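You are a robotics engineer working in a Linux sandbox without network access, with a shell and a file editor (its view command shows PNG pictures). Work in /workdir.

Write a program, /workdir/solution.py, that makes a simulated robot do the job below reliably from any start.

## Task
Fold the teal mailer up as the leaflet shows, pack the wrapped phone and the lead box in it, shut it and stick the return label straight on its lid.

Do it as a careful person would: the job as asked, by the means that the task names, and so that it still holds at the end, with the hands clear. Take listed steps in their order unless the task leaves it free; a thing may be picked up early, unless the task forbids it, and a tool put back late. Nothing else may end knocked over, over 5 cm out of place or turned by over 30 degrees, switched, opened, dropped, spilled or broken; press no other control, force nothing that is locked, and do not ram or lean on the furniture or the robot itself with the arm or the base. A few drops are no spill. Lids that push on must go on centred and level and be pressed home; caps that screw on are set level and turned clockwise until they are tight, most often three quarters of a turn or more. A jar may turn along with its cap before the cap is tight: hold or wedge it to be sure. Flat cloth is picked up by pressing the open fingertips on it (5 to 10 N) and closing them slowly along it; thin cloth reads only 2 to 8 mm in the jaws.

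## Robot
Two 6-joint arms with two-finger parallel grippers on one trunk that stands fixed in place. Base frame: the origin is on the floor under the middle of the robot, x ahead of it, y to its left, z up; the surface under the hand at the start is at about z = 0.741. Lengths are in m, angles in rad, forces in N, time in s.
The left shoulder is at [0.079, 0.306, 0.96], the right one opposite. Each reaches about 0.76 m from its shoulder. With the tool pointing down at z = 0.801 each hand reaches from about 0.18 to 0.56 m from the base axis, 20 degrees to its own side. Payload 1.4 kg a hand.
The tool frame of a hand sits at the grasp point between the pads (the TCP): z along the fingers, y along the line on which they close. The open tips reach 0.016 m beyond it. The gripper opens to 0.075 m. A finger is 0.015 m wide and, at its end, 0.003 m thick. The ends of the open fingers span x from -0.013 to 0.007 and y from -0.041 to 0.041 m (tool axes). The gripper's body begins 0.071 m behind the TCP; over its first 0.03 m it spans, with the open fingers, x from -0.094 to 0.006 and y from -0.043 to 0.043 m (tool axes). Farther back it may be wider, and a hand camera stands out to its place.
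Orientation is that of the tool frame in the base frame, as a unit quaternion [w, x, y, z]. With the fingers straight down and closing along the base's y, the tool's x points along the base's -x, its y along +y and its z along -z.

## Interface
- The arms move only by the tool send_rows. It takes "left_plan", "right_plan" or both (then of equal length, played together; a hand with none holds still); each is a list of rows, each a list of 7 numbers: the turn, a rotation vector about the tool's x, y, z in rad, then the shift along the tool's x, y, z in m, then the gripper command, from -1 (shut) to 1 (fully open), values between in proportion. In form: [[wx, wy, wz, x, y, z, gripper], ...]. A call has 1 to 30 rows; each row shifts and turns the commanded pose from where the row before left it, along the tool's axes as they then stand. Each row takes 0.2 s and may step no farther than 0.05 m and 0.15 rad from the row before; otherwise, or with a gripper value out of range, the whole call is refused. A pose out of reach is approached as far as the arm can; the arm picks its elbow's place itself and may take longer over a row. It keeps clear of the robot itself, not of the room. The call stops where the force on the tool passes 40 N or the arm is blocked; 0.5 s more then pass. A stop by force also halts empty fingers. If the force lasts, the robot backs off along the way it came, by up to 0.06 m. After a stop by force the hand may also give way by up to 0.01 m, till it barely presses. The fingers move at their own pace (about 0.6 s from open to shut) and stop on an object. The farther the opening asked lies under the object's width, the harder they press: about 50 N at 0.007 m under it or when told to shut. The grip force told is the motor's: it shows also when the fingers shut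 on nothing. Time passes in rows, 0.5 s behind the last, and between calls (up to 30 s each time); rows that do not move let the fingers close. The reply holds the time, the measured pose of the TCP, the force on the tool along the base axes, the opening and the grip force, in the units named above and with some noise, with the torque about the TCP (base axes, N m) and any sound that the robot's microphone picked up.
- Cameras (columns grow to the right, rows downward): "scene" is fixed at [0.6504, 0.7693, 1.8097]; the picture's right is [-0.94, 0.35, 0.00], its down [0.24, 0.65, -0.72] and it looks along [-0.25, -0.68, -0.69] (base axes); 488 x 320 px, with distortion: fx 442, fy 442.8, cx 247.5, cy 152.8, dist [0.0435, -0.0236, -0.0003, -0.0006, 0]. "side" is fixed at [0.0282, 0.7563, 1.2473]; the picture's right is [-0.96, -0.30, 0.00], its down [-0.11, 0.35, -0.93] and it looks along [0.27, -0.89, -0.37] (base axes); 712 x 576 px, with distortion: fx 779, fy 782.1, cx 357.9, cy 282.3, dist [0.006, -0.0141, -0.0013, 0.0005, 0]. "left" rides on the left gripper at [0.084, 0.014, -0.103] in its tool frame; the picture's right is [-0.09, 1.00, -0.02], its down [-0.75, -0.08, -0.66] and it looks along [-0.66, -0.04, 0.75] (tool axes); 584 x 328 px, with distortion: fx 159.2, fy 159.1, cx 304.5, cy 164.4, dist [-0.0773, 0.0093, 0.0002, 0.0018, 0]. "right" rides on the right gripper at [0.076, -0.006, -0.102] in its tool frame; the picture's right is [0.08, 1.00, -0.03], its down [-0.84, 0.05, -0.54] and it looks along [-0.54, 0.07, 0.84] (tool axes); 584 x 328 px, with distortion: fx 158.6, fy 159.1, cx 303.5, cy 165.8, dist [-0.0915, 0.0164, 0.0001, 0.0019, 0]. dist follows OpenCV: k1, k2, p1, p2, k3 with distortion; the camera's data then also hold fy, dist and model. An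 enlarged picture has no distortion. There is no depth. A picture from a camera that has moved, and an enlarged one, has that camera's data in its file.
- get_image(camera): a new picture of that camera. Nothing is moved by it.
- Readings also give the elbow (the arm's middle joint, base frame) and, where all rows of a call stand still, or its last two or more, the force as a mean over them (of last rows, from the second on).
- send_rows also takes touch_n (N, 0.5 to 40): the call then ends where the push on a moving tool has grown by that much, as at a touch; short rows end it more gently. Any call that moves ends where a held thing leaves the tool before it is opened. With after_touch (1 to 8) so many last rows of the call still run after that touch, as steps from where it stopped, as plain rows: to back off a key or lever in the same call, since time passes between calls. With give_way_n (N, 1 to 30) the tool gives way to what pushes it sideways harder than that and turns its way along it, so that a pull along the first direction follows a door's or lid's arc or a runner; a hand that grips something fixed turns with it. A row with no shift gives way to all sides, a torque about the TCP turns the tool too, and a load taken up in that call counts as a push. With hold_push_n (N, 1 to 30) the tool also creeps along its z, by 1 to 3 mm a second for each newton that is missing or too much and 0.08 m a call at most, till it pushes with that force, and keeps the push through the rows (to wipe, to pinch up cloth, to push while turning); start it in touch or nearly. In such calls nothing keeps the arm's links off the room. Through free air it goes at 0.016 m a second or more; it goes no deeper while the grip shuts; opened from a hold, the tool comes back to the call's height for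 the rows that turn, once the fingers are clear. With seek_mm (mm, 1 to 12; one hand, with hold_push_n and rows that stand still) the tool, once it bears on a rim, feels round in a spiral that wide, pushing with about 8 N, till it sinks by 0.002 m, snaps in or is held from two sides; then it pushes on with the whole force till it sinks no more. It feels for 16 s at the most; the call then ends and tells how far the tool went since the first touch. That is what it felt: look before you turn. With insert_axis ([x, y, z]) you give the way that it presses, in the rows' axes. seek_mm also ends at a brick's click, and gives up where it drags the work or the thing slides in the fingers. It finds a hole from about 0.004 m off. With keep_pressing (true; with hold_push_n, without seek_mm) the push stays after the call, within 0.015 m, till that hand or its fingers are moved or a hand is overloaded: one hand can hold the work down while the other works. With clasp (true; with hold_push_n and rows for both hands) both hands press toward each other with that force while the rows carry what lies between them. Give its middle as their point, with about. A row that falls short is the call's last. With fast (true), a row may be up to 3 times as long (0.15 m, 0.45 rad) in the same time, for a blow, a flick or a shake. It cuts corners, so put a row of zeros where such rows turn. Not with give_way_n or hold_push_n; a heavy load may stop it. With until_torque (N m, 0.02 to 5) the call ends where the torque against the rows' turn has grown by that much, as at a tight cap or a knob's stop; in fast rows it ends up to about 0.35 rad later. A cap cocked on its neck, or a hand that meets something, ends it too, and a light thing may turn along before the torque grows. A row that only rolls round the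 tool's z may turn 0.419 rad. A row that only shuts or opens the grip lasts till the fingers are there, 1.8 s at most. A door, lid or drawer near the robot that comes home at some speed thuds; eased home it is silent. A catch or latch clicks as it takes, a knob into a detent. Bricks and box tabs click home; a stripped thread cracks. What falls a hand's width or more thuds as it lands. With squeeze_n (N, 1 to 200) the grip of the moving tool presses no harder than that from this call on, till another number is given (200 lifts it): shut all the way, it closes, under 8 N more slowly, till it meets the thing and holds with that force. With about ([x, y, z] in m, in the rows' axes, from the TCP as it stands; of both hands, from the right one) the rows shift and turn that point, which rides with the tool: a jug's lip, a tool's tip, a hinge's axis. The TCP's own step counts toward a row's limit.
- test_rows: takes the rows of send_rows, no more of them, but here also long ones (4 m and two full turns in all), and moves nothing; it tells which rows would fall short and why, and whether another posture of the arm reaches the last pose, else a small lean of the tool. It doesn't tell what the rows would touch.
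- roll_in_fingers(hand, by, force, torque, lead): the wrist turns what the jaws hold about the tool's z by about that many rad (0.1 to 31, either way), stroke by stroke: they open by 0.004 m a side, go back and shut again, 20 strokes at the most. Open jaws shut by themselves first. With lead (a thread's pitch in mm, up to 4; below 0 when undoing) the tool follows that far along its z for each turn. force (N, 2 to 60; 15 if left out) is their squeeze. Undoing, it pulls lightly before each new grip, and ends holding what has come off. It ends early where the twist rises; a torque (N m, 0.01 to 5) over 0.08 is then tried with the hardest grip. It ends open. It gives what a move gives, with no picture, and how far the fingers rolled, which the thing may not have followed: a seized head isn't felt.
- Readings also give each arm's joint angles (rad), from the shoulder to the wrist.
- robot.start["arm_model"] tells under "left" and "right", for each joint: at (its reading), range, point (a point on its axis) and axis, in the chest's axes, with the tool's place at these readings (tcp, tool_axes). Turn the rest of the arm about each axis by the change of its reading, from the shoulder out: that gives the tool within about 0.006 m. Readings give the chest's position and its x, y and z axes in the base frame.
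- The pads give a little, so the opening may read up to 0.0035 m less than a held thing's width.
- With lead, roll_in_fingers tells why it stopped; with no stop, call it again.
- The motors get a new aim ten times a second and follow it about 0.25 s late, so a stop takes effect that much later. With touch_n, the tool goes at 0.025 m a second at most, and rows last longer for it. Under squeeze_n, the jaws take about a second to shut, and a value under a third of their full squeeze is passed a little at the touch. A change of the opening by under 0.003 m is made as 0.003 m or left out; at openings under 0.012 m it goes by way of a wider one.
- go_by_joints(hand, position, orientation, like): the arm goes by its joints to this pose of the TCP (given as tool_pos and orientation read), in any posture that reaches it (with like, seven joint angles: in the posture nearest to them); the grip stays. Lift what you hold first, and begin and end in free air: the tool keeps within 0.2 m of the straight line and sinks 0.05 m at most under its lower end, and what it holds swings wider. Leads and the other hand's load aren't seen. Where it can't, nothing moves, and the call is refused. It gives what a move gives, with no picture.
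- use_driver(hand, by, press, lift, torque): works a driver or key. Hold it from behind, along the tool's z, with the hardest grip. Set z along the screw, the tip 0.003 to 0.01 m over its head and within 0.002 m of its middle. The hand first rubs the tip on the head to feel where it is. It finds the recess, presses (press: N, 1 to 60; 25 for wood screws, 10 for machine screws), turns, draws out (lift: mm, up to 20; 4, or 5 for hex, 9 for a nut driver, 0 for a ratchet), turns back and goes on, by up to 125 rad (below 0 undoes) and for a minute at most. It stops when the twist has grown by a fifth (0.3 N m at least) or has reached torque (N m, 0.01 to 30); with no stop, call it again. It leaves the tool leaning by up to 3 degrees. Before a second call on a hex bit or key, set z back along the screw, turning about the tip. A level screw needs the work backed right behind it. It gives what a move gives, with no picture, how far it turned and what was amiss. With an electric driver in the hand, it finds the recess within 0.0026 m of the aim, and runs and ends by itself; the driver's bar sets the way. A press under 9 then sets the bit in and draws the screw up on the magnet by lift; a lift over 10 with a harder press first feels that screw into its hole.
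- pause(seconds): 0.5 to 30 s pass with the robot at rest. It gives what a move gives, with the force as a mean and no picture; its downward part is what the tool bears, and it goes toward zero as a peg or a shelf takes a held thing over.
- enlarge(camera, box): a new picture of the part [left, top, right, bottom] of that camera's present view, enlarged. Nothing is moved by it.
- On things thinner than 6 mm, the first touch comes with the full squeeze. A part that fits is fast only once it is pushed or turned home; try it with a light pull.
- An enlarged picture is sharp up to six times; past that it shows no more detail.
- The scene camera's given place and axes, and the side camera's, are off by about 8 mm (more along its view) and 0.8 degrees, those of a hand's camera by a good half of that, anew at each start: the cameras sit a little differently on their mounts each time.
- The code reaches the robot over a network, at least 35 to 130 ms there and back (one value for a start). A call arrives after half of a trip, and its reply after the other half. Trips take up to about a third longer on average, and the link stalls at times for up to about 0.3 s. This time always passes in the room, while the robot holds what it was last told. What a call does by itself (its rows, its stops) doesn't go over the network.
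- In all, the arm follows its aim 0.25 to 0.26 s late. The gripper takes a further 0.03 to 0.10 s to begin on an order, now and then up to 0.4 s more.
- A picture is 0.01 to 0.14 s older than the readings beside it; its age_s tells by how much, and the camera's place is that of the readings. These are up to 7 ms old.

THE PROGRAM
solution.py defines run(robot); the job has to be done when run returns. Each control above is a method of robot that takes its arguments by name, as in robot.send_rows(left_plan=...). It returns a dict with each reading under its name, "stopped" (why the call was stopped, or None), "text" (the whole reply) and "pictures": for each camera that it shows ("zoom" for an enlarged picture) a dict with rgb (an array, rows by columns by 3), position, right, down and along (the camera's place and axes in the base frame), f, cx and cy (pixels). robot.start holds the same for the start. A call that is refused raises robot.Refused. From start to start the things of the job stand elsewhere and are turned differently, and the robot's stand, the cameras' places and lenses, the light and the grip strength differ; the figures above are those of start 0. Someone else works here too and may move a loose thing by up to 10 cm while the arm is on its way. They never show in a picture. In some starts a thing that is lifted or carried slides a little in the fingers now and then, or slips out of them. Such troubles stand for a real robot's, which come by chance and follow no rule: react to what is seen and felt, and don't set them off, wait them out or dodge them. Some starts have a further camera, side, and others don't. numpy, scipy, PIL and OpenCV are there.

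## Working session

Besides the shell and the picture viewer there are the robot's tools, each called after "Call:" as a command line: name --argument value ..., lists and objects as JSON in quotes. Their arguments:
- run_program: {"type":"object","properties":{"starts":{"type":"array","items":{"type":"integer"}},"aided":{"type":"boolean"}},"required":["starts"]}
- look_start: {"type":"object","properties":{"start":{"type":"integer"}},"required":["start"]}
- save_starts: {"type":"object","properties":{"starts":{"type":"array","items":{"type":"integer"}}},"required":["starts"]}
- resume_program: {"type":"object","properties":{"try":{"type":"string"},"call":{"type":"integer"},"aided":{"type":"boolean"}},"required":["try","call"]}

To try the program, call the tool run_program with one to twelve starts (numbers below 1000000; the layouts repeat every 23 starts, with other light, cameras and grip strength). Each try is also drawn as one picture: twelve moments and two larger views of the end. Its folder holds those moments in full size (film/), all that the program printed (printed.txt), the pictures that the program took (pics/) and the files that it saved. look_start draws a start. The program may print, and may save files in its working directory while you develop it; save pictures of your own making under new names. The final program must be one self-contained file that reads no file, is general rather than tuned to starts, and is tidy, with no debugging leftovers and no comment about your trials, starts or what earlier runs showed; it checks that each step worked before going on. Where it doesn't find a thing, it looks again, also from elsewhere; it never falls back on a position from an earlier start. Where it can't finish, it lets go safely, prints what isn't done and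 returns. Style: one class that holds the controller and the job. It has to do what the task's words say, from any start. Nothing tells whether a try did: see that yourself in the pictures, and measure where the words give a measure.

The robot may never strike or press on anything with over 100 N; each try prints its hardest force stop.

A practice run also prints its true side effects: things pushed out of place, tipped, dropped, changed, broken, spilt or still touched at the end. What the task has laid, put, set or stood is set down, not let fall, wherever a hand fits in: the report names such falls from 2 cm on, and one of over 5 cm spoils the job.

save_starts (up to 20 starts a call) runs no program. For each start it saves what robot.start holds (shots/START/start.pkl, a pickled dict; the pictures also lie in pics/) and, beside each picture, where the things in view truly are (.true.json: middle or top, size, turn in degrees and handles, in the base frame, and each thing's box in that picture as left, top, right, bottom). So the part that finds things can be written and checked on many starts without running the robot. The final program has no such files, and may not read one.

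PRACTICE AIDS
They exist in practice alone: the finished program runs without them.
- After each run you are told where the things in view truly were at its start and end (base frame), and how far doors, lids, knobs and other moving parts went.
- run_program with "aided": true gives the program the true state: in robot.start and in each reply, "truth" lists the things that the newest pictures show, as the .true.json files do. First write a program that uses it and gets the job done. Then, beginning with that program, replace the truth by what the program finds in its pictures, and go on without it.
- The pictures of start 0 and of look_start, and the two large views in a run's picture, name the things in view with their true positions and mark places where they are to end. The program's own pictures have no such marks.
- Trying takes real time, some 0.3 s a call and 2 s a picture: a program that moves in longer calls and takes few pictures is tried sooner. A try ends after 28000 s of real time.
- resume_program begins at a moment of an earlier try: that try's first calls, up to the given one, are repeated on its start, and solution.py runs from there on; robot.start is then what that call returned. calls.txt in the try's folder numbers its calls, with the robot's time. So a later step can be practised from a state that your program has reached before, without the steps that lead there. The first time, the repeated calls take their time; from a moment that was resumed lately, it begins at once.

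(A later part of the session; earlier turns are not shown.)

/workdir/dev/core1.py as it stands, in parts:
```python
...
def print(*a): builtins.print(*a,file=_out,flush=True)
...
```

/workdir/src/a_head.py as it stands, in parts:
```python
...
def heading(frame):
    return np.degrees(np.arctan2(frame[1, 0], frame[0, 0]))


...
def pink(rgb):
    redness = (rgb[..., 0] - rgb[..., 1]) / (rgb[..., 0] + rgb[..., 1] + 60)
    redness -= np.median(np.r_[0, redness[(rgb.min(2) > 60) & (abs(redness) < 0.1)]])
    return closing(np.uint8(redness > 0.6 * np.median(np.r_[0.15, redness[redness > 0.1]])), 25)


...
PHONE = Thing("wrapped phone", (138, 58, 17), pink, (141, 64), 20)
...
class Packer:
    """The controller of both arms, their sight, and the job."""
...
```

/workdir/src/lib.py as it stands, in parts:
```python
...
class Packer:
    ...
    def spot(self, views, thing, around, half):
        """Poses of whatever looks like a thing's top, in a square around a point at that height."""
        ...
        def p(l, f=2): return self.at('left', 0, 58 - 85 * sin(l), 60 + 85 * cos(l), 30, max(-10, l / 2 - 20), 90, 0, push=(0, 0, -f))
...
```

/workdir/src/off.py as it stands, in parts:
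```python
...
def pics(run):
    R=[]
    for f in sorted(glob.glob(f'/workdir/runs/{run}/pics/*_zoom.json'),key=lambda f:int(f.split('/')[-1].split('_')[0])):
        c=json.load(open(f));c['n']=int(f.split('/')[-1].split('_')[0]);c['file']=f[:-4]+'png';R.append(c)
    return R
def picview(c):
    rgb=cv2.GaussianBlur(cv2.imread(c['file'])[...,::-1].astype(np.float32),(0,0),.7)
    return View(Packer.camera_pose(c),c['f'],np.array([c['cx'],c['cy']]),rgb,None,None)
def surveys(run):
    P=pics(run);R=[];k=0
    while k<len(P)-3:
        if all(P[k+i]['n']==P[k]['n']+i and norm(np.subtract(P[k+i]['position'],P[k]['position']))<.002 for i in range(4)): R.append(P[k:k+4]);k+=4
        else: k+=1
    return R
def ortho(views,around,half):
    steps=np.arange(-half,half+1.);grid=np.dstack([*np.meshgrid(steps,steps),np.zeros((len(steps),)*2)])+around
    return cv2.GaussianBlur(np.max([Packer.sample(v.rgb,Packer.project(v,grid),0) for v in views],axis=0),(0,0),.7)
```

```bash
cd /workdir; cat src/a_head.py; cat src/g_job.py
```

```text
"""Fold the teal mailer, pack it, shut it and stick the return label on its lid.

Lengths are in mm and angles in degrees, except joint angles and rotation vectors (rad).
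The mailer's frame lies in the middle of its base: u to the right, v toward the lid, w up.
A hand's pose is that of the point between its fingertips.
"""
import re
from collections import namedtuple
from contextlib import suppress
from itertools import product
from types import SimpleNamespace

import cv2
import numpy as np
from numpy.linalg import inv, norm
from scipy.optimize import least_squares
from scipy.spatial.transform import Rotation

# ---------------------------------------------------------------- geometry


def sin(degrees):
    return np.sin(np.radians(degrees))


def cos(degrees):
    return np.cos(np.radians(degrees))


def rot(vector):
    return cv2.Rodrigues(np.array(vector, float))[0]


def log(matrix):
    return Rotation.from_matrix(matrix).as_rotvec()


def rx(degrees):
    return rot([np.radians(degrees), 0, 0])


def ry(degrees):
    return rot([0, np.radians(degrees), 0])


def rz(degrees):
    return rot([0, 0, np.radians(degrees)])


def pose(place=(0, 0, 0), axes=np.eye(3)):
    frame = np.eye(4)
    frame[:3, :3], frame[:3, 3] = axes, place
    return frame


def twist(six):
    return pose(six[:3], rot(six[3:6]))


def untwist(frame):
    return np.r_[frame[:3, 3], log(frame[:3, :3])]


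def apply(frame, points):
    return np.asarray(points, float) @ frame[:3, :3].T + frame[:3, 3]


def squared(axes):
    """The rotation nearest to three rounded axes."""
    left, _, right = np.linalg.svd(np.array(axes, float).T)
    return left @ right


def heading(frame):
    return np.degrees(np.arctan2(frame[1, 0], frame[0, 0]))


def wrap(degrees, period=360):
    return (degrees + period / 2) % period - period / 2


def distance(first, second):
    """How far two poses on the table lie apart; a degree counts as 3 mm."""
    return max(norm((first - second)[:2, 3]), 3 * abs(heading(inv(first) @ second)))


def blend(first, second, share):
    turn = log(first[:3, :3].T @ second[:3, :3])
    return pose(first[:3, 3] + share * (second - first)[:3, 3], first[:3, :3] @ rot(share * turn))


def raised(frame, height):
    return pose((0, 0, height)) @ frame


def lattice(low, high, spacing):
    return np.array(list(product(*[np.linspace(a, b, 1 + int(np.ceil((b - a) / spacing))) for a, b in zip(low, high)])))


def clearance(points, top, size):
    """How far points stay from a cuboid that is given by the pose of its top; below 0 inside it."""
    beyond = abs(apply(inv(top), points) + (0, 0, size[2] / 2)) - np.divide(size, 2)
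    return (norm(np.maximum(beyond, 0), axis=1) + np.minimum(beyond.max(1), 0)).min()


def footprint(top, size):
    return apply(top, lattice((-size[0] / 2, -size[1] / 2, -size[2]), (size[0] / 2, size[1] / 2, -size[2]), 15))


# ---------------------------------------------------------------- the robot

HANDS = ("left", "right")
SIDE = {"left": -1, "right": 1}
OTHER = {"left": "right", "right": "left"}
JOINTS = [0, 1, 3, 4, 5, 6]
TIP = pose((0, 0, 16))
WRIST = (-44, 0, -182)
OPEN = 75
STAND = pose((0, 0, 850)), (286, 720, 850)  # the top and the size of what the arms stand on
STRETCHED = 0.55  # the elbow's angle where the arm is all but straight
DOWN = np.array([[0., -1, 0], [-1, 0, 0], [0, 0, -1]])  # in u, v, w: the camera toward the robot
STIFFNESS = np.array([80, 80, 80, 10, 10, 10]) * 1e3  # N mm / rad
DEAD_BAND = np.array([7, 19, 13, 12, 14, 13]) * 1e-3  # rad by which friction holds a joint back
LAG = np.array([0, 0, 0, 0.45, 0.45, 0.45])  # rows by which the wrist trails the other joints
LINK_MASS = np.array([1.47, 0.98, 0.47, 0.4, 0.6])
# Usual size of an arm's errors: joint zeros, sag per N m, gear scale, backlash, camera mount.
ERROR_SIZE = np.array([[0.03] * 6, [0.003] * 3 + [0.02] * 3, [0.008] * 6, [0.002] * 6,
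                       [4] * 3 + [0.008] * 3])

# Where a hand looks at the blank from to learn these errors: u, v, w, lean out, lean back, roll.
POSTURES = [(130, 60, 150, 20, 0, 0), (190, 20, 75, 10, 0, 30), (60, 40, 110, -5, 5, 0), (0, 70, 130, 10, 30, -15),
            (70, 110, 150, 35, 25, 10), (60, 50, 100, 55, 10, 0), (150, 70, 80, 50, -15, 20),
            (60, 70, 140, 35, -20, 70), (120, 60, 90, 10, 0, 95), (40, 40, 150, 10, 30, 80),
            (110, 20, 90, 25, 45, 60), (170, 60, 170, 25, 10, 40)]


def shape_finger():
    """Points on the two faces of a finger, which widens and thickens from its tip on."""
    lengths, points = (0, 14, 28, 47, 61, 70), []
    for length in np.arange(0, 71, 3.5):
        width = np.interp(length, lengths, (6, 18, 30, 47, 70, 98))
        thickness = np.interp(length, lengths, (2.3, 4.5, 6.7, 14, 20, 24))
        points += product(np.linspace(-width, 6, 2 + int(width / 10)), (0, thickness), [-length])
    return np.array(points)


FINGER = shape_finger()
HAND_BODY = np.vstack([lattice((-98, -41, -108), (6, 41, -86), 25), lattice((-70, -26, -210), (-18, 26, -130), 26),
                       lattice((70, -25, -150), (103, 25, -112), 40)])

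Aim = namedtuple("Aim", "pose gap push", defaults=(None, (0, 0, 0)))
View = namedtuple("View", "pose f centre rgb teal vote")

# ---------------------------------------------------------------- the mailer

CARD = 0.75  # half the card's thickness
TABS = 2  # on each side; each clicks as it goes home
EAR_FOLD = 77  # an ear that is folded less than this stands in the way of its side
# How a lid that has not gone home may stand: sprung half open, or held up by what lies under its tuck flap.
AJAR = [{"lid": lid, "tuck flap": tuck} for lid, tuck in (*product((35, 55), (45, 75)), (70, 102), (79, 98))]
Panel = namedtuple("Panel", "parent hinge outward outline")


def cut_blank():
    """The panels of the flat blank, parents first."""
    def across(half):
        return half + [(-u, v) for u, v in half[::-1]]

    def along(half):
        return half + [(u, -v) for u, v in half[::-1]]

    ear = [(88.5, 58.5), (135.8, 58.5), (140, 62.6), (140, 96.5), (114.8, 110.5), (88.5, 112.2)]
    wing = [(82.5, 116.6), (91, 117.7), (99.3, 121.5), (107.5, 128.1), (115.7, 136.9), (124, 148.6),
            (132.3, 162.6), (132.3, 201.3), (82.5, 219.3)]
    front = [(88.5, -56), (88.5, -113.6), (10.5, -113.6), (9, -108.5), (5.2, -104.5), (1, -103.2)]
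    tuck = [(78.3, 224), (78.3, 255), (76.8, 263.3), (72.6, 270.1), (65.7, 274.7), (57.5, 276.3)]
    panels = {
        "base": Panel(None, (0, 0), (0, 0), across([(90.8, -56), (90.8, 56)])),
        "front wall": Panel("base", (0, -56), (0, -1), across(front)),
        "back wall": Panel("base", (0, 56), (0, 1), across([(88.5, 56), (88.5, 114)])),
        "lid": Panel("back wall", (0, 114), (0, 1), across([(82.5, 114), (82.5, 224)])),
        "tuck flap": Panel("lid", (0, 224), (0, 1), across(tuck))}
    for side, sign in SIDE.items():
        for name, parent, outline in (
                ("front ear", "front wall", [(u, -v) for u, v in ear]),
                ("back ear", "back wall", ear),
                ("lid wing", "lid", wing),
                ("outer wall", "base", along([(90.8, 56.7), (148.7, 56.7)])),
                ("wall top", side + " outer wall", along([(148.7, 53.8), (153.6, 53.8)])),
                ("inner wall", side + " wall top", along([(153.6, 53.5), (209.4, 50.5)]))):
            outline = [(sign * u, v) for u, v in outline]
            panels[f"{side} {name}"] = Panel(parent, outline[0], (sign, 0), outline)
    return panels


PANELS = cut_blank()
NAMES = list(PANELS)


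def panel_frames(folds):
    """For each panel, the motion that takes it from the flat blank to where the folds put it."""
    frames = {None: np.eye(4)}
    for name, panel in PANELS.items():
        turn = rot(np.radians(folds.get(name, 0)) * np.array([panel.outward[1], -panel.outward[0], 0]))
        hinge = np.array([*panel.hinge, 0])
        frames[name] = frames[panel.parent] @ pose(hinge - turn @ hinge, turn)
    return np.array([frames[name] for name in NAMES])


def hangs_on(name, other):
    return name is not None and (name == other or hangs_on(PANELS[name].parent, other))


def draw_blank():
    chart = np.full((1200, 1200), 255, np.uint8)
    for index, panel in enumerate(PANELS.values()):
        cv2.fillPoly(chart, [np.int32(np.round(np.array(panel.outline) * 2 + 600))], index)
    return chart


CHART = draw_blank()
CARRIES = np.array([[hangs_on(name, other) for name in NAMES] for other in NAMES])


def panel_at(points):
    """The index of the panel at points of the flat blank, 255 beside it."""
    cell = np.clip(points[..., :2] * 2 + 600.5, 0, 1199).astype(int)
    return CHART[cell[..., 1], cell[..., 0]]


def sample_edges(spacing=5):
    """Points on the panels' outlines: place, tangent, outward normal, panel, hinge (0 if cut)."""
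    rows = []
    for index, panel in enumerate(PANELS.values()):
        corners = np.c_[panel.outline, np.zeros(len(panel.outline))]
        sense = np.sign(cv2.contourArea(np.float32(panel.outline), True))
        for start, end in zip(corners, np.roll(corners, -1, 0)):
            count = int(norm(end - start) / spacing)
            for k in range(count):
                place = start + (end - start) * (k + 0.5) / count
                tangent = (end - start) / norm(end - start)
                outward = sense * np.cross(tangent, [0, 0, 1])
                beyond = int(panel_at(place + outward))
                rows.append((place, tangent, outward, index, 0 if beyond == 255 else max(index, beyond)))
    return SimpleNamespace(**dict(zip(("place", "tangent", "outward", "panel", "hinge"),
                                      map(np.array, zip(*rows)))))


EDGES = sample_edges()


# ---------------------------------------------------------------- the loose things


def closing(image, size):
    return cv2.morphologyEx(image, cv2.MORPH_CLOSE, cv2.getStructuringElement(cv2.MORPH_ELLIPSE, (size, size)))


def pink(rgb):
    redness = (rgb[..., 0] - rgb[..., 1]) / (rgb[..., 0] + rgb[..., 1] + 60)
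    redness -= np.median(np.r_[0, redness[(rgb.min(2) > 60) & (abs(redness) < 0.1)]])
    return closing(np.uint8(redness > 0.6 * np.median(np.r_[0.15, redness[redness > 0.1]])), 25)


def printed(rgb):
    """Where there is print with something pale all round it."""
    paper = closing(rgb, 13) + 10
    level = paper[..., :2].min(2)
    even = cv2.erode(level, np.ones((7, 7))) > 0.8 * cv2.dilate(level, np.ones((7, 7)))
    pale = (level > 70) & (level > 0.72 * paper[..., :2].max(2))
    return closing(np.uint8(even & pale & (rgb[..., 0] + 10 < 0.92 * paper[..., 0])), 7)


def white(rgb):
    """Where it is paler than anything nearby, print aside, and something dark is not far."""
    level = closing(rgb.min(2), 21)
    palest, darkest = cv2.dilate(level, np.ones((41, 41))), cv2.erode(level, np.ones((81, 81)))
    return cv2.morphologyEx(np.uint8((level > 0.8 * palest) & (level > 1.7 * darkest + 10)), cv2.MORPH_OPEN,
                            cv2.getStructuringElement(cv2.MORPH_ELLIPSE, (17, 17)))


# A thing is known by a mark on its top: a test for the mark's pixels, and the mark's length and width.
Thing = namedtuple("Thing", "name size mark mark_size squeeze")
PHONE = Thing("wrapped phone", (138, 58, 17), pink, (141, 64), 20)
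LEAD_BOX = Thing("lead box", (85, 45, 20), printed, (58, 17), 8)
LABEL = Thing("return label", (90, 60, 75), white, (88, 58), 15)
LOW_CARRY, HIGH_CARRY = 35, 80  # how high a thing is carried: over the other one, over the mailer's walls
PACKED = 11  # the v of what lies in the mailer: toward the back, out of the tuck flap's way
LABEL_SEAT = pose((20, 0, 57))  # on the shut mailer
# Where a hand looks for things from: x, y to its own side, height over their tops, lean out, lean back, roll.
LOOKOUTS = [(320, 170, 150, -25, 0, 90), (410, 250, 180, -25, 10, 105), (290, 350, 190, -5, 10, 105),
            (400, 290, 190, -10, 20, 45), (460, 300, 150, -25, 0, 75), (340, 270, 155, 10, 12, 0),
            (310, 140, 180, 20, -5, -90), (450, 130, 190, 10, 10, -90)]


class Unfinished(Exception):
    """A step of the job could not be done."""


class OutOfReach(Unfinished):
    """An arm cannot follow a path."""


class Disturbed(Unfinished):
    """A hand met something, or the mailer was moved while a hand was on its way to it."""


class Packer:
    """The controller of both arms, their sight, and the job."""

    def __init__(self, robot):
        self.robot = robot
        self.reply = robot.start
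        self.clicks = 0
        self.arms = {}
        for hand in HANDS:
            self.set_up_arm(hand)
        self.box = pose((360, -40, 741), rz(-90))  # the mailer's pose; at first the middle of the search for it
        self.bench = self.far_bench = None  # where it is folded, and where once its back wall is up
        self.folds = dict.fromkeys(NAMES, 0.0)
        self.places = {}


    # ------------------------------------------------------------ the job

    def withdraw(self):
        """Put back what the hands carry, open them and draw them back."""
        for hand, arm in self.arms.items():
            source = arm.source
            if source is not None:
                self.fly(hand, Aim(raised(source, 20)), 120)
            self.move(hand, arm.goal if source is None else source, speed=50)
            self.release(hand, np.clip(self.opening(hand) + 8, 30, OPEN))
            if source is not None:
                self.move(hand, source @ pose((0, 0, -35)), speed=50)
        self.ready(*HANDS)

    def attempt(self, action, *arguments):
        """Do something; False, with the hands drawn back and the mailer found anew, if that was disturbed."""
        try:
            action(*arguments)
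        except (Disturbed, OutOfReach) as why:
            self.note('DISTURBED', why)
            self.withdraw()
            self.look()
            return False
        return True

    def insist(self, fold, least, *arguments):
        """Make a fold, and make it again till the look that ends it shows its hinges at their least angles."""
        tries, smooth = 0, True
        while any(self.folds[name] < angle for name, angle in least.items()):
            if tries == 5:
                raise Unfinished(f"the {' and the '.join(least)} would not stay folded")
            self.put_in_place(35 if smooth else 15)
            smooth = self.attempt(fold, *arguments)
            tries += 1

    def make_room(self):
        """Choose where to fold, clear of the feeder, and free that place."""
        self.report()
        feeder = footprint(self.find_label() @ pose((0, 37, 0)), (120, 118, 0))
        self.park("right")
        x, _, z = self.box[:3, 3]
        near, y = np.clip(350, x - 55, max(x + 10, 285)), np.clip(feeder[:, 1].max() + 290, 15, 53)
        self.bench, self.far_bench = pose((near, y, z), rz(-90)), pose((428, y + 55, z), rz(-90))
        self.clear_away(y + 295)
        self.ready(*HANDS)
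        self.look()
        self.put_in_place(10)

    def fold_back_wall(self):
        self.insist(self.raise_back_wall, {"back wall": 30})
        self.bench = self.far_bench
        self.put_in_place(10)
        self.insist(self.crease_back_wall, {"back wall": 78})

    def fold_front_wall(self):
        self.insist(self.raise_front_wall, {"front wall": 30})
        self.insist(self.crease_front_wall, {"front wall": 68})

    def fold_all_ears(self):
        for hand in HANDS:
            self.insist(self.fold_ears, {hand + " back ear": EAR_FOLD, hand + " front ear": EAR_FOLD}, hand)

    def fold_sides(self):
        for hand in HANDS:
            self.clicks = 0
            self.insist(self.fold_side, {hand + " wall top": 85}, hand)
        self.folds.update({"front wall": 89, "back wall": 90})

    def contains(self, thing):
        return (abs((inv(self.box) @ self.places[thing])[:2, 3]) < (70, 50)).all()

    def room_left(self, thing):
        """How far a thing keeps from where the lid's wings, its tuck flap and a finger on the front wall are to go."""
        u, v, _ = footprint(inv(self.box) @ self.places[thing], thing.size).T
        return min(82 - abs(u).max(), v.min() + 32) if self.contains(thing) else -np.inf

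    def pack(self):
        """Lay the phone on the mailer's floor and the lead box on the phone."""
        for thing, level in ((PHONE, CARD), (LEAD_BOX, CARD + PHONE.size[2])):
            tries = nudges = 0
            while self.room_left(thing) < 0 and tries < 5 and nudges < 2:
                if self.contains(thing):
                    nudges += 1
                    self.attempt(self.nudge, thing)
                else:
                    tries += 1
                    self.put_in_place()
                    self.attempt(self.put_in, thing, level)
                self.things()
                self.ready(*HANDS)
                self.look()
                self.note('room %.0f' % self.room_left(thing))
            if self.room_left(thing) < -8:
                raise Unfinished(f"the {thing.name} could not be laid well inside the mailer")

    def fold_flaps(self):
        for hand in HANDS:
            self.insist(self.fold_wing, {hand + " lid wing": 85}, hand)
        self.put_in_place(15)
        self.insist(self.crease_tuck, {"tuck flap": 35})

    def shut(self):
        self.insist(self.shut_lid, {"lid": 85})

    def work(self):
        """Do the job's steps in their order; where one cannot be done, let go and tell what is left."""
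        steps = {"find the mailer": self.calibrate,
                 "make room for it": self.make_room,
                 "fold up the back wall": self.fold_back_wall,
                 "fold up the front wall": self.fold_front_wall,
                 "turn in the ears": self.fold_all_ears,
                 "roll the sides home": self.fold_sides,
                 "pack the phone and the lead box": self.pack,
                 "fold the lid's wings and tuck flap": self.fold_flaps,
                 "shut the lid": self.shut,
                 "stick on the return label": self.stick_label,
                 "check the parcel": self.inspect}
        for index, step in enumerate(steps.values()):
            try:
                if not any(self.attempt(step) for _ in range(3)):
                    raise Unfinished("a hand met something again and again")
            except (Unfinished, self.robot.Refused) as reason:
                print(f"Stopped: {reason}. Not done: {', '.join(list(steps)[index:])}.")
                with suppress(Unfinished, self.robot.Refused):
                    self.withdraw()
                return
        print("The mailer is folded, packed, shut and labelled.")
```

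View /workdir/view/a.png

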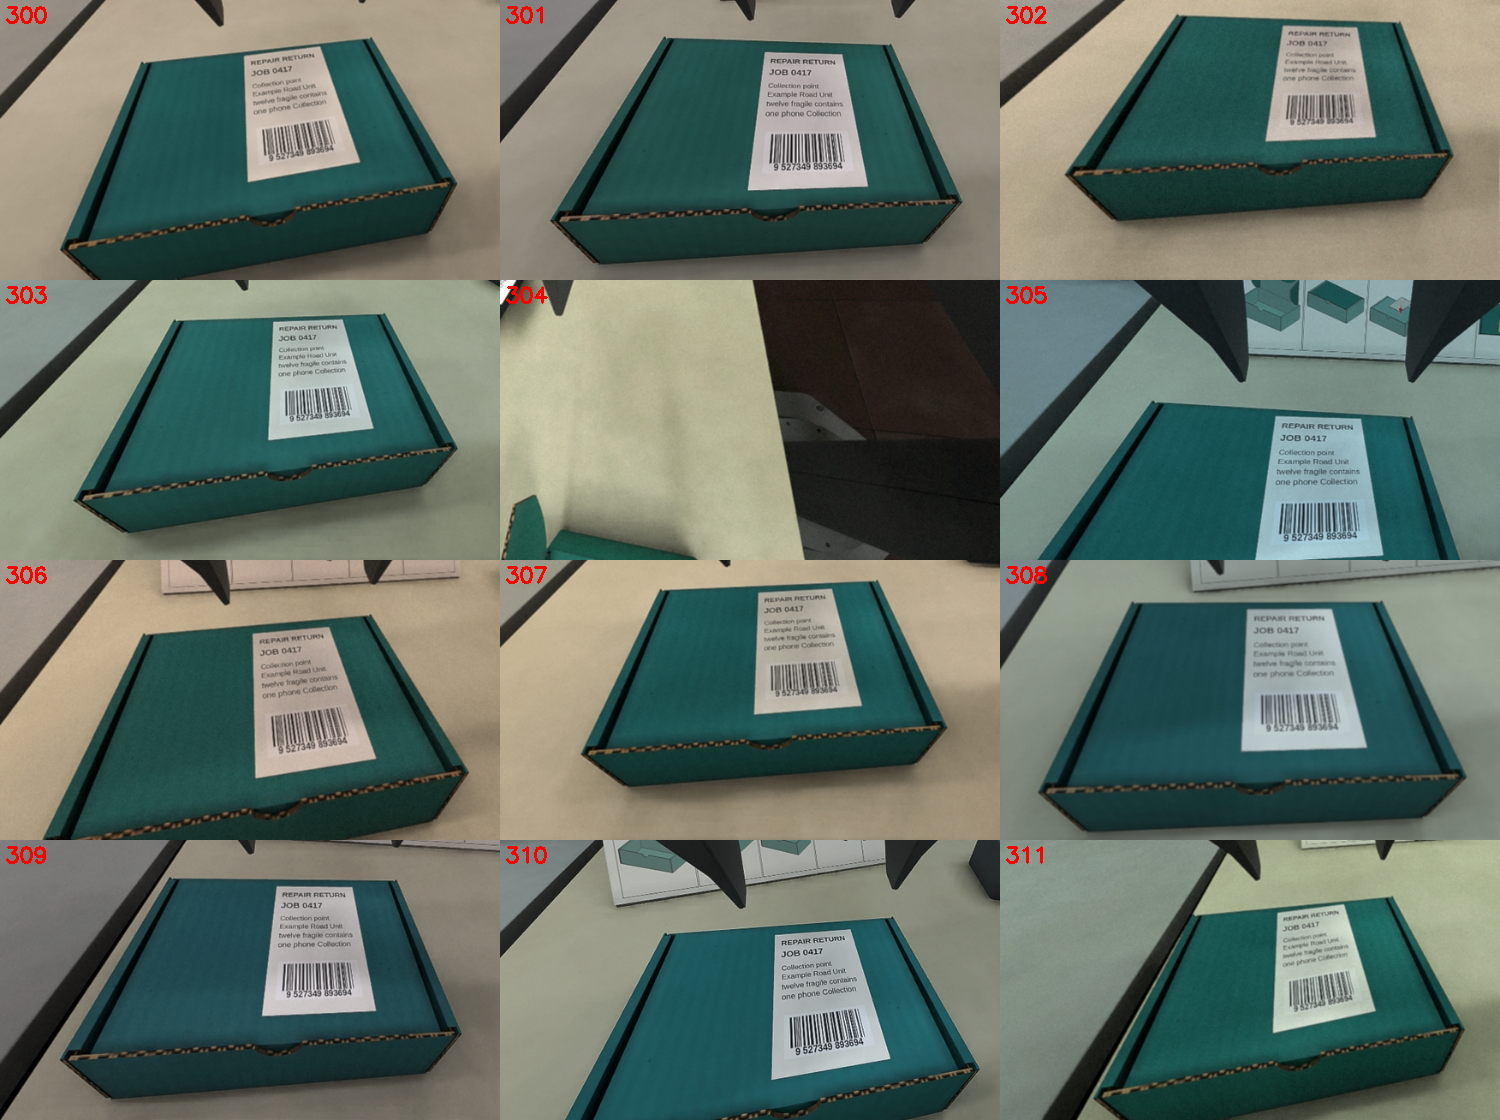

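```bash
cd /workdir; cat src/off.py; sed -n 480,520p runs/134_start304/calls.txt
```

```text
import pickle,glob,sys,numpy as np,cv2
sys.path.insert(0,'/workdir/src')
from lib import *
from rep import *
np.set_printoptions(suppress=True, linewidth=220, precision=1)
def job(run,name):
    f=sorted(glob.glob(f'/workdir/runs/{run}*/ck_{name}.pkl'))[0]
    j=Packer.__new__(Packer);j.__dict__.update(pickle.load(open(f,'rb'))['d']);j.note=print;return j
def mkview(t):
    rgb=cv2.imdecode(t[3],1).astype(np.float32);return View(t[0],t[1],t[2],rgb,*Packer.find_teal(rgb))
G=np.array(list(product(np.arange(-208,210,6.),np.arange(-112,280,6.),[0])));G=np.vstack([G[panel_at(G)<255],EDGES.place-0.6*EDGES.outward]);GP=panel_at(G);G,GP=G[GP<255],GP[GP<255]
def skin(j,folds=None):
    f=(j.box@panel_frames(folds or j.folds))[GP];return np.einsum('nij,nj->ni',f[:,:3,:3],G)+f[:,:3,3]
def sbox(p,lo,hi):
    b=abs(p-np.add(lo,hi)/2)-np.subtract(hi,lo)/2;return norm(np.maximum(b,0),axis=1)+np.minimum(b.max(1),0)
def sdf(T,gap,pts):
    p=apply(inv(T),pts);d=-p[:,2];Z=[0,14,28,47,61,70,86]
    e=np.interp(d,Z,[-6,-18,-30,-47,-70,-98,-98]);t=np.minimum(np.interp(d,Z,[2.3,4.5,6.7,14,20,24,24]),max(43-gap/2,12));y=abs(p[:,1])-gap/2
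    b=np.c_[np.maximum(p[:,0]-6,(e-p[:,0])*.72),np.maximum(-y if gap>1 else -9,(y-t)*.97),np.maximum(-d,d-86)]
    cyl=np.c_[norm(p[:,:2]-(-44,0),axis=1)-32,abs(d-160)-55]
    S=lambda b:norm(np.maximum(b,0),axis=1)+np.minimum(b.max(1),0)
    return dict(fin=S(b),body=np.minimum(sbox(p,(-98,-43,-108),(6,43,-86)),S(cyl)),cam=np.minimum(sbox(p,(70,-25,-150),(103,25,-112)),sbox(p,(-20,-6,-140),(75,6,-125))))
def short(n): return ''.join(w[0] for w in n.split()) if 'wing' not in n else n[0]+'W'
def cmd(j,h,a,s=1):
    q=j.solve(h,a.pose);return j.chain(h,q+s*np.array(a.push)@j.jacobian(h,q)[:3]/STIFFNESS)
def apart(j,h,a,b,modes=((0,0),(1,1))):
    R=[]
    for s,t in modes:
        A,B=cmd(j,h,a,s),cmd(j,OTHER[h],b,t)
        seg=lambda P:np.vstack([np.linspace(a,b,12) for a,b in zip(P[2:],P[3:])])
        R.append((min(d.min() for d in sdf(B[0],b.gap,j.bulk(Aim(A[0],a.gap))).values()),norm(seg(A[1])[:,None]-seg(B[1]),axis=2).min()))
    return np.min(R,axis=0)
def rate(j,hand,aim,folds=None,lim=8):
    """short text of what is tight at an aim"""
    out=[];gap=aim.gap or 0
    s=j.shortfall(hand,aim.pose,aim.push)
    if s>.6: out.append('REACH%.0f'%s)
    B=j.bulk(Aim(aim.pose,gap));h=B[2*len(FINGER):,2].min()-j.box[2,3]
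    if h<32: out.append('table%.0f'%h)
    for k,d in sdf(aim.pose,gap,skin(j,folds)).items():
        for i,n in enumerate(NAMES):
            m=d[GP==i].min()
            if m<(lim if k!='fin' else lim/2): out.append('%s/%s%.0f'%(k[0],short(n),m))
    o=j.arms[OTHER[hand]];m,k=apart(j,hand,Aim(aim.pose,gap,aim.push),Aim(o.goal,o.gap,o.push))
    if m<25: out.append('OTHER%.0f'%m)
    if k<100: out.append('ARMS%.0f'%k)
    return ' '.join(out)
class Dry(Packer):
    def read_joints(s,h): return s.arms[h].joints
    def send(s,p): return True
    def wait(s,t): pass
    def squeeze(s,h,f,gap=0):
        s.arms[h].gap=gap;return 1.8
    def shot(s,*a,**k): pass
    def where(s,*a,**k): pass
    snap=report=things=peek=see=checkpoint=where
    def ang(s,n): return 0
    def opening(s,h): return s.arms[h].gap
    def look(s,*names,**k):
        for n in names: s.folds[n]=88
    def settle(s,*a): pass
    def trial(s,*a): pass
    def against(s,hand,name,angle,*a,**k):
        r=Packer.against(s,hand,name,angle,*a,**k);i0=NAMES.index(name);p=apply(inv(s.box@panel_frames({**s.folds,name:angle})[i0]),s.bulk(r)[:2*len(FINGER)]);p=p[panel_at(p)==i0];s.touch[r.pose.tobytes()]=abs(p[p[:,2].argmax(),:2]).round();s.memo[r.pose.tobytes()]={name:angle};return r
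    def track(s,hand,aim,count):
        m=s.memo.get(aim.pose.tobytes(),{})
        r=rate(s,hand,Aim(aim.pose,s.arms[hand].gap if aim.gap is None else aim.gap),{**s.folds,**m},s.lim)
        if r and r!=s.last: print(' ',hand[0],(apply(inv(s.box),aim.pose[:3,3])*(SIDE[hand],1,1)).round().astype(int),*[round(x) for x in m.values()],r,s.touch.get(aim.pose.tobytes(),''))
        s.last=r
        try: return Packer.track(s,hand,aim,count)
        except Unfinished: s.arms[hand].goal=aim.pose;s.arms[hand].joints=s.solve(hand,aim.pose);print('  UNREACHABLE');return []
def dry(run,name,X=400,Y=0,yaw=-90,**folds):
    j=job(run,name);j.__class__=Dry;j.memo={};j.touch={};j.lim=8;j.note=lambda *a:0;j.last='';j.box=pose((X,Y,j.box[2,3]),rz(yaw))
    for n in NAMES: j.folds[n]=folds.get(short(n),0)
    for h,a in j.arms.items(): a.goal=j.rest_pose(h);a.joints=j.solve(h,a.goal);a.push=np.zeros(3);a.astray=False
    return j
def overlay(j,views,w=520,crop=True):
    r=[]
    for v in views:
        im=np.clip(v.rgb*1.25,0,255).astype(np.uint8)[...,::-1].copy();im[v.vote==0]=im[v.vote==0]//2+(60,0,60);k=3;im=cv2.resize(im,None,fx=k,fy=k)
        px=j.visible_edges(v,j.box,j.folds)[1]
        for p in px: cv2.circle(im,tuple(np.int32(p*k+1).tolist()),2,(0,0,255),-1)
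        if crop and len(px):
            c=(px.min(0)+px.max(0))/2*k;h=(np.ptp(px,axis=0)/(1,.7)).max()*k*.58
            im=cv2.getRectSubPix(im,(int(2*h),int(1.4*h)),tuple(c))
        r.append(cv2.resize(im[::-1,::-1],(w,int(.7*w)),interpolation=cv2.INTER_AREA))
    return np.hstack(r)
def relook(code):
    a,b,c=code.split('/');d=pickle.load(open(f'/workdir/runs/{a}_start{b}/look{int(c):04d}.pkl','rb'))
    j=Packer.__new__(Packer);j.locked=d.get('locked',set());j.box=d['box'];j.folds=dict(d['folds']);V=[mkview(v) for v in d['views']];j.found=j.interpret(V,list(d['ranges']));return j,V,d

import json
def pics(run):
    R=[]
    for f in sorted(glob.glob(f'/workdir/runs/{run}/pics/*_zoom.json'),key=lambda f:int(f.split('/')[-1].split('_')[0])):
        c=json.load(open(f));c['n']=int(f.split('/')[-1].split('_')[0]);c['file']=f[:-4]+'png';R.append(c)
    return R
def picview(c):
    rgb=cv2.GaussianBlur(cv2.imread(c['file'])[...,::-1].astype(np.float32),(0,0),.7)
    return View(Packer.camera_pose(c),c['f'],np.array([c['cx'],c['cy']]),rgb,None,None)
def surveys(run):
    P=pics(run);R=[];k=0
    while k<len(P)-3:
        if all(P[k+i]['n']==P[k]['n']+i and norm(np.subtract(P[k+i]['position'],P[k]['position']))<.002 for i in range(4)): R.append(P[k:k+4]);k+=4
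        else: k+=1
    return R
def ortho(views,around,half):
    steps=np.arange(-half,half+1.);grid=np.dstack([*np.meshgrid(steps,steps),np.zeros((len(steps),)*2)])+around
    return cv2.GaussianBlur(np.max([Packer.sample(v.rgb,Packer.project(v,grid),0) for v in views],axis=0),(0,0),.7)
480 806.2 s send_rows
481 806.3 s enlarge
482 806.4 s enlarge
483 811.2 s send_rows
484 811.3 s enlarge
485 812.9 s send_rows
486 813.0 s enlarge
487 814.4 s send_rows
488 817.9 s send_rows
489 819.0 s pause
490 820.2 s send_rows
491 822.2 s send_rows
492 822.3 s enlarge
493 823.9 s send_rows
494 826.9 s send_rows
495 827.0 s enlarge
496 827.1 s enlarge
497 827.1 s enlarge
498 827.2 s enlarge
499 828.4 s send_rows
500 830.4 s send_rows
501 830.5 s enlarge
502 830.6 s enlarge
503 830.7 s enlarge
504 830.8 s enlarge
505 831.9 s send_rows
506 833.9 s send_rows
507 834.0 s enlarge
508 834.1 s enlarge
509 834.1 s enlarge
510 834.3 s enlarge
511 835.4 s send_rows
512 838.6 s send_rows
513 838.7 s enlarge
514 838.8 s enlarge
515 838.8 s enlarge
516 838.9 s enlarge
517 841.7 s send_rows
518 841.8 s enlarge
519 841.9 s enlarge
520 841.9 s enlarge
```

View /workdir/runs/134_start304/film.png

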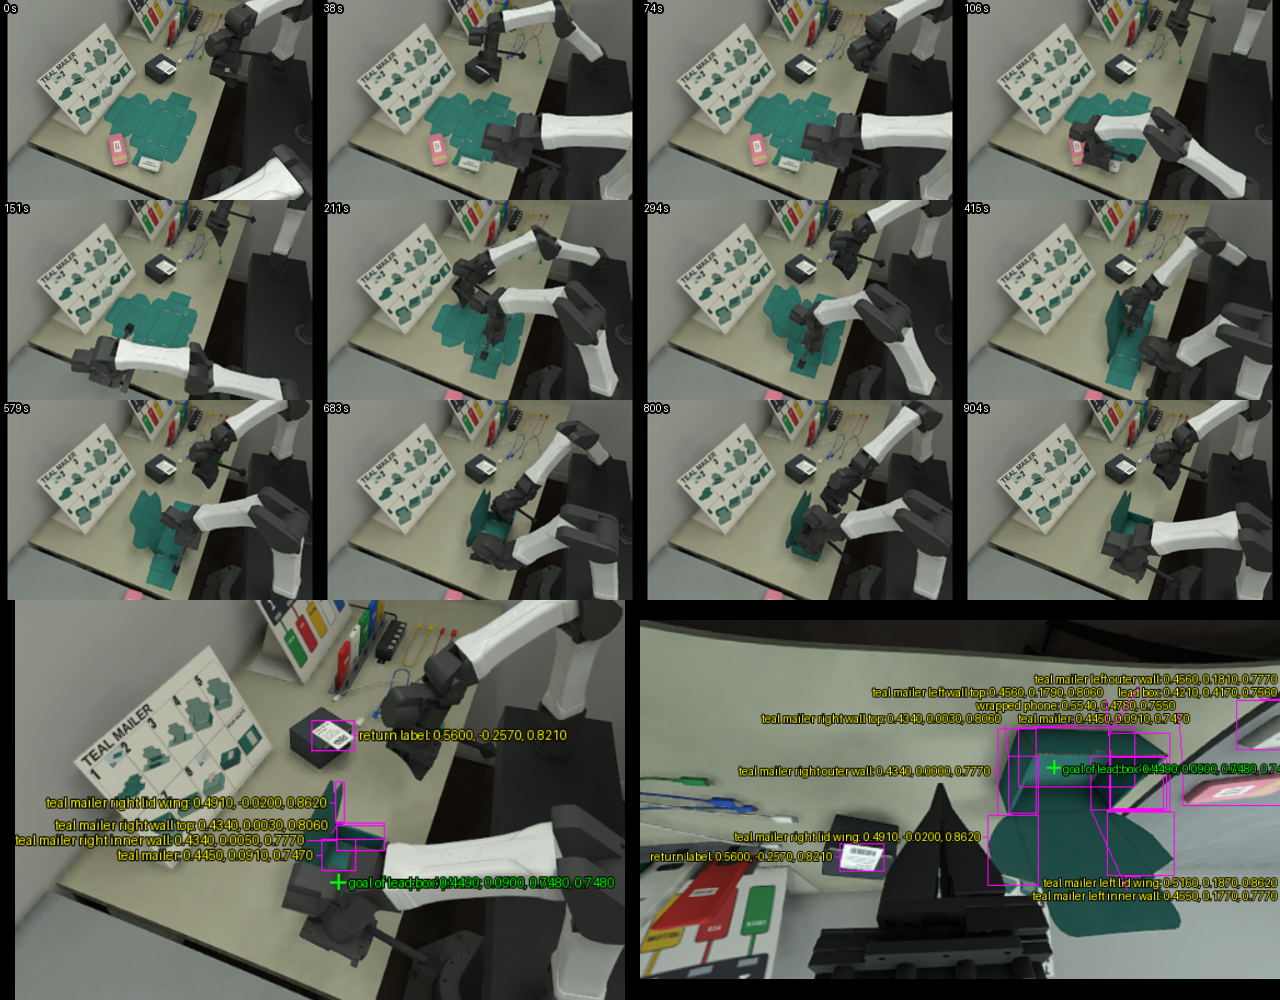

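```bash
cd /workdir; dev/T <<'E'
run='134_start304'
calls=[l.split() for l in open(f'/workdir/runs/{run}/calls.txt') if 'enlarge' in l]
P=pics(run);print(len(calls),len(P))
M={int(c[0]):p for c,p in zip(calls,P)}
print([(k,M[k]['n']) for k in M if 478<k<530])
E
sed -n 470,496p runs/134_start304/calls.txt | tr '\n' ';'
```

```text
167 167
[(481, 533), (482, 534), (484, 536), (486, 538), (492, 544), (495, 547), (496, 548), (497, 549), (498, 550), (501, 553), (502, 554), (503, 555), (504, 556), (507, 559), (508, 560), (509, 561), (510, 562), (513, 565), (514, 566), (515, 567), (516, 568), (518, 570), (519, 571), (520, 572), (521, 573), (524, 577), (525, 578), (526, 579), (527, 580)]
470 791.7 s send_rows;471 792.9 s send_rows;472 794.2 s send_rows;473 796.0 s send_rows;474 797.4 s send_rows;475 798.6 s send_rows;476 800.2 s send_rows;477 801.2 s send_rows;478 803.2 s send_rows;479 804.2 s send_rows;480 806.2 s send_rows;481 806.3 s enlarge;482 806.4 s enlarge;483 811.2 s send_rows;484 811.3 s enlarge;485 812.9 s send_rows;486 813.0 s enlarge;487 814.4 s send_rows;488 817.9 s send_rows;489 819.0 s pause;490 820.2 s send_rows;491 822.2 s send_rows;492 822.3 s enlarge;493 823.9 s send_rows;494 826.9 s send_rows;495 827.0 s enlarge;496 827.1 s enlarge;
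```

```bash
cd /workdir; dev/T <<'E'
run='134_start304'
P={p['n']:p for p in pics(run)}
j=Packer.__new__(Packer)
tiles=[]
ar=np.array([554,478,763.])
def tile(V,name,around=ar,half=150):
    rgb=ortho(V,around,half);m=pink(rgb)
    im=np.uint8(np.clip(rgb,0,255))[...,::-1].copy()
    cv2.drawContours(im,cv2.findContours(m,cv2.RETR_LIST,1)[0],-1,(0,255,0),1)
    f=j.spot(V,PHONE,around,half);print(name,[(t[:2,3].round(),round(heading(t))) for t in f])
    cv2.putText(im,name,(3,14),0,.5,(0,255,255),1);return cv2.resize(im,(300,300))
tiles.append(tile([picview(P[544])],'544'))
for S in surveys(run):
    if 544<S[0]['n']<600:
        tiles.append(tile([picview(c) for c in S],str(S[0]['n']),np.array([500,230,763.]),340))
tiles.append(cv2.resize(cv2.imread(P[544]['file']),(300,300)))
tiles+=[0*tiles[0]]*(-len(tiles)%4)
cv2.imwrite('/workdir/view/a.png',np.vstack([np.hstack(tiles[k:k+4]) for k in range(0,len(tiles),4)]))
E
```

```text
544 []
547 []
553 []
559 []
565 []
570 []
577 [(array([523., 469.]), 102)]
583 []
589 []
595 []
```

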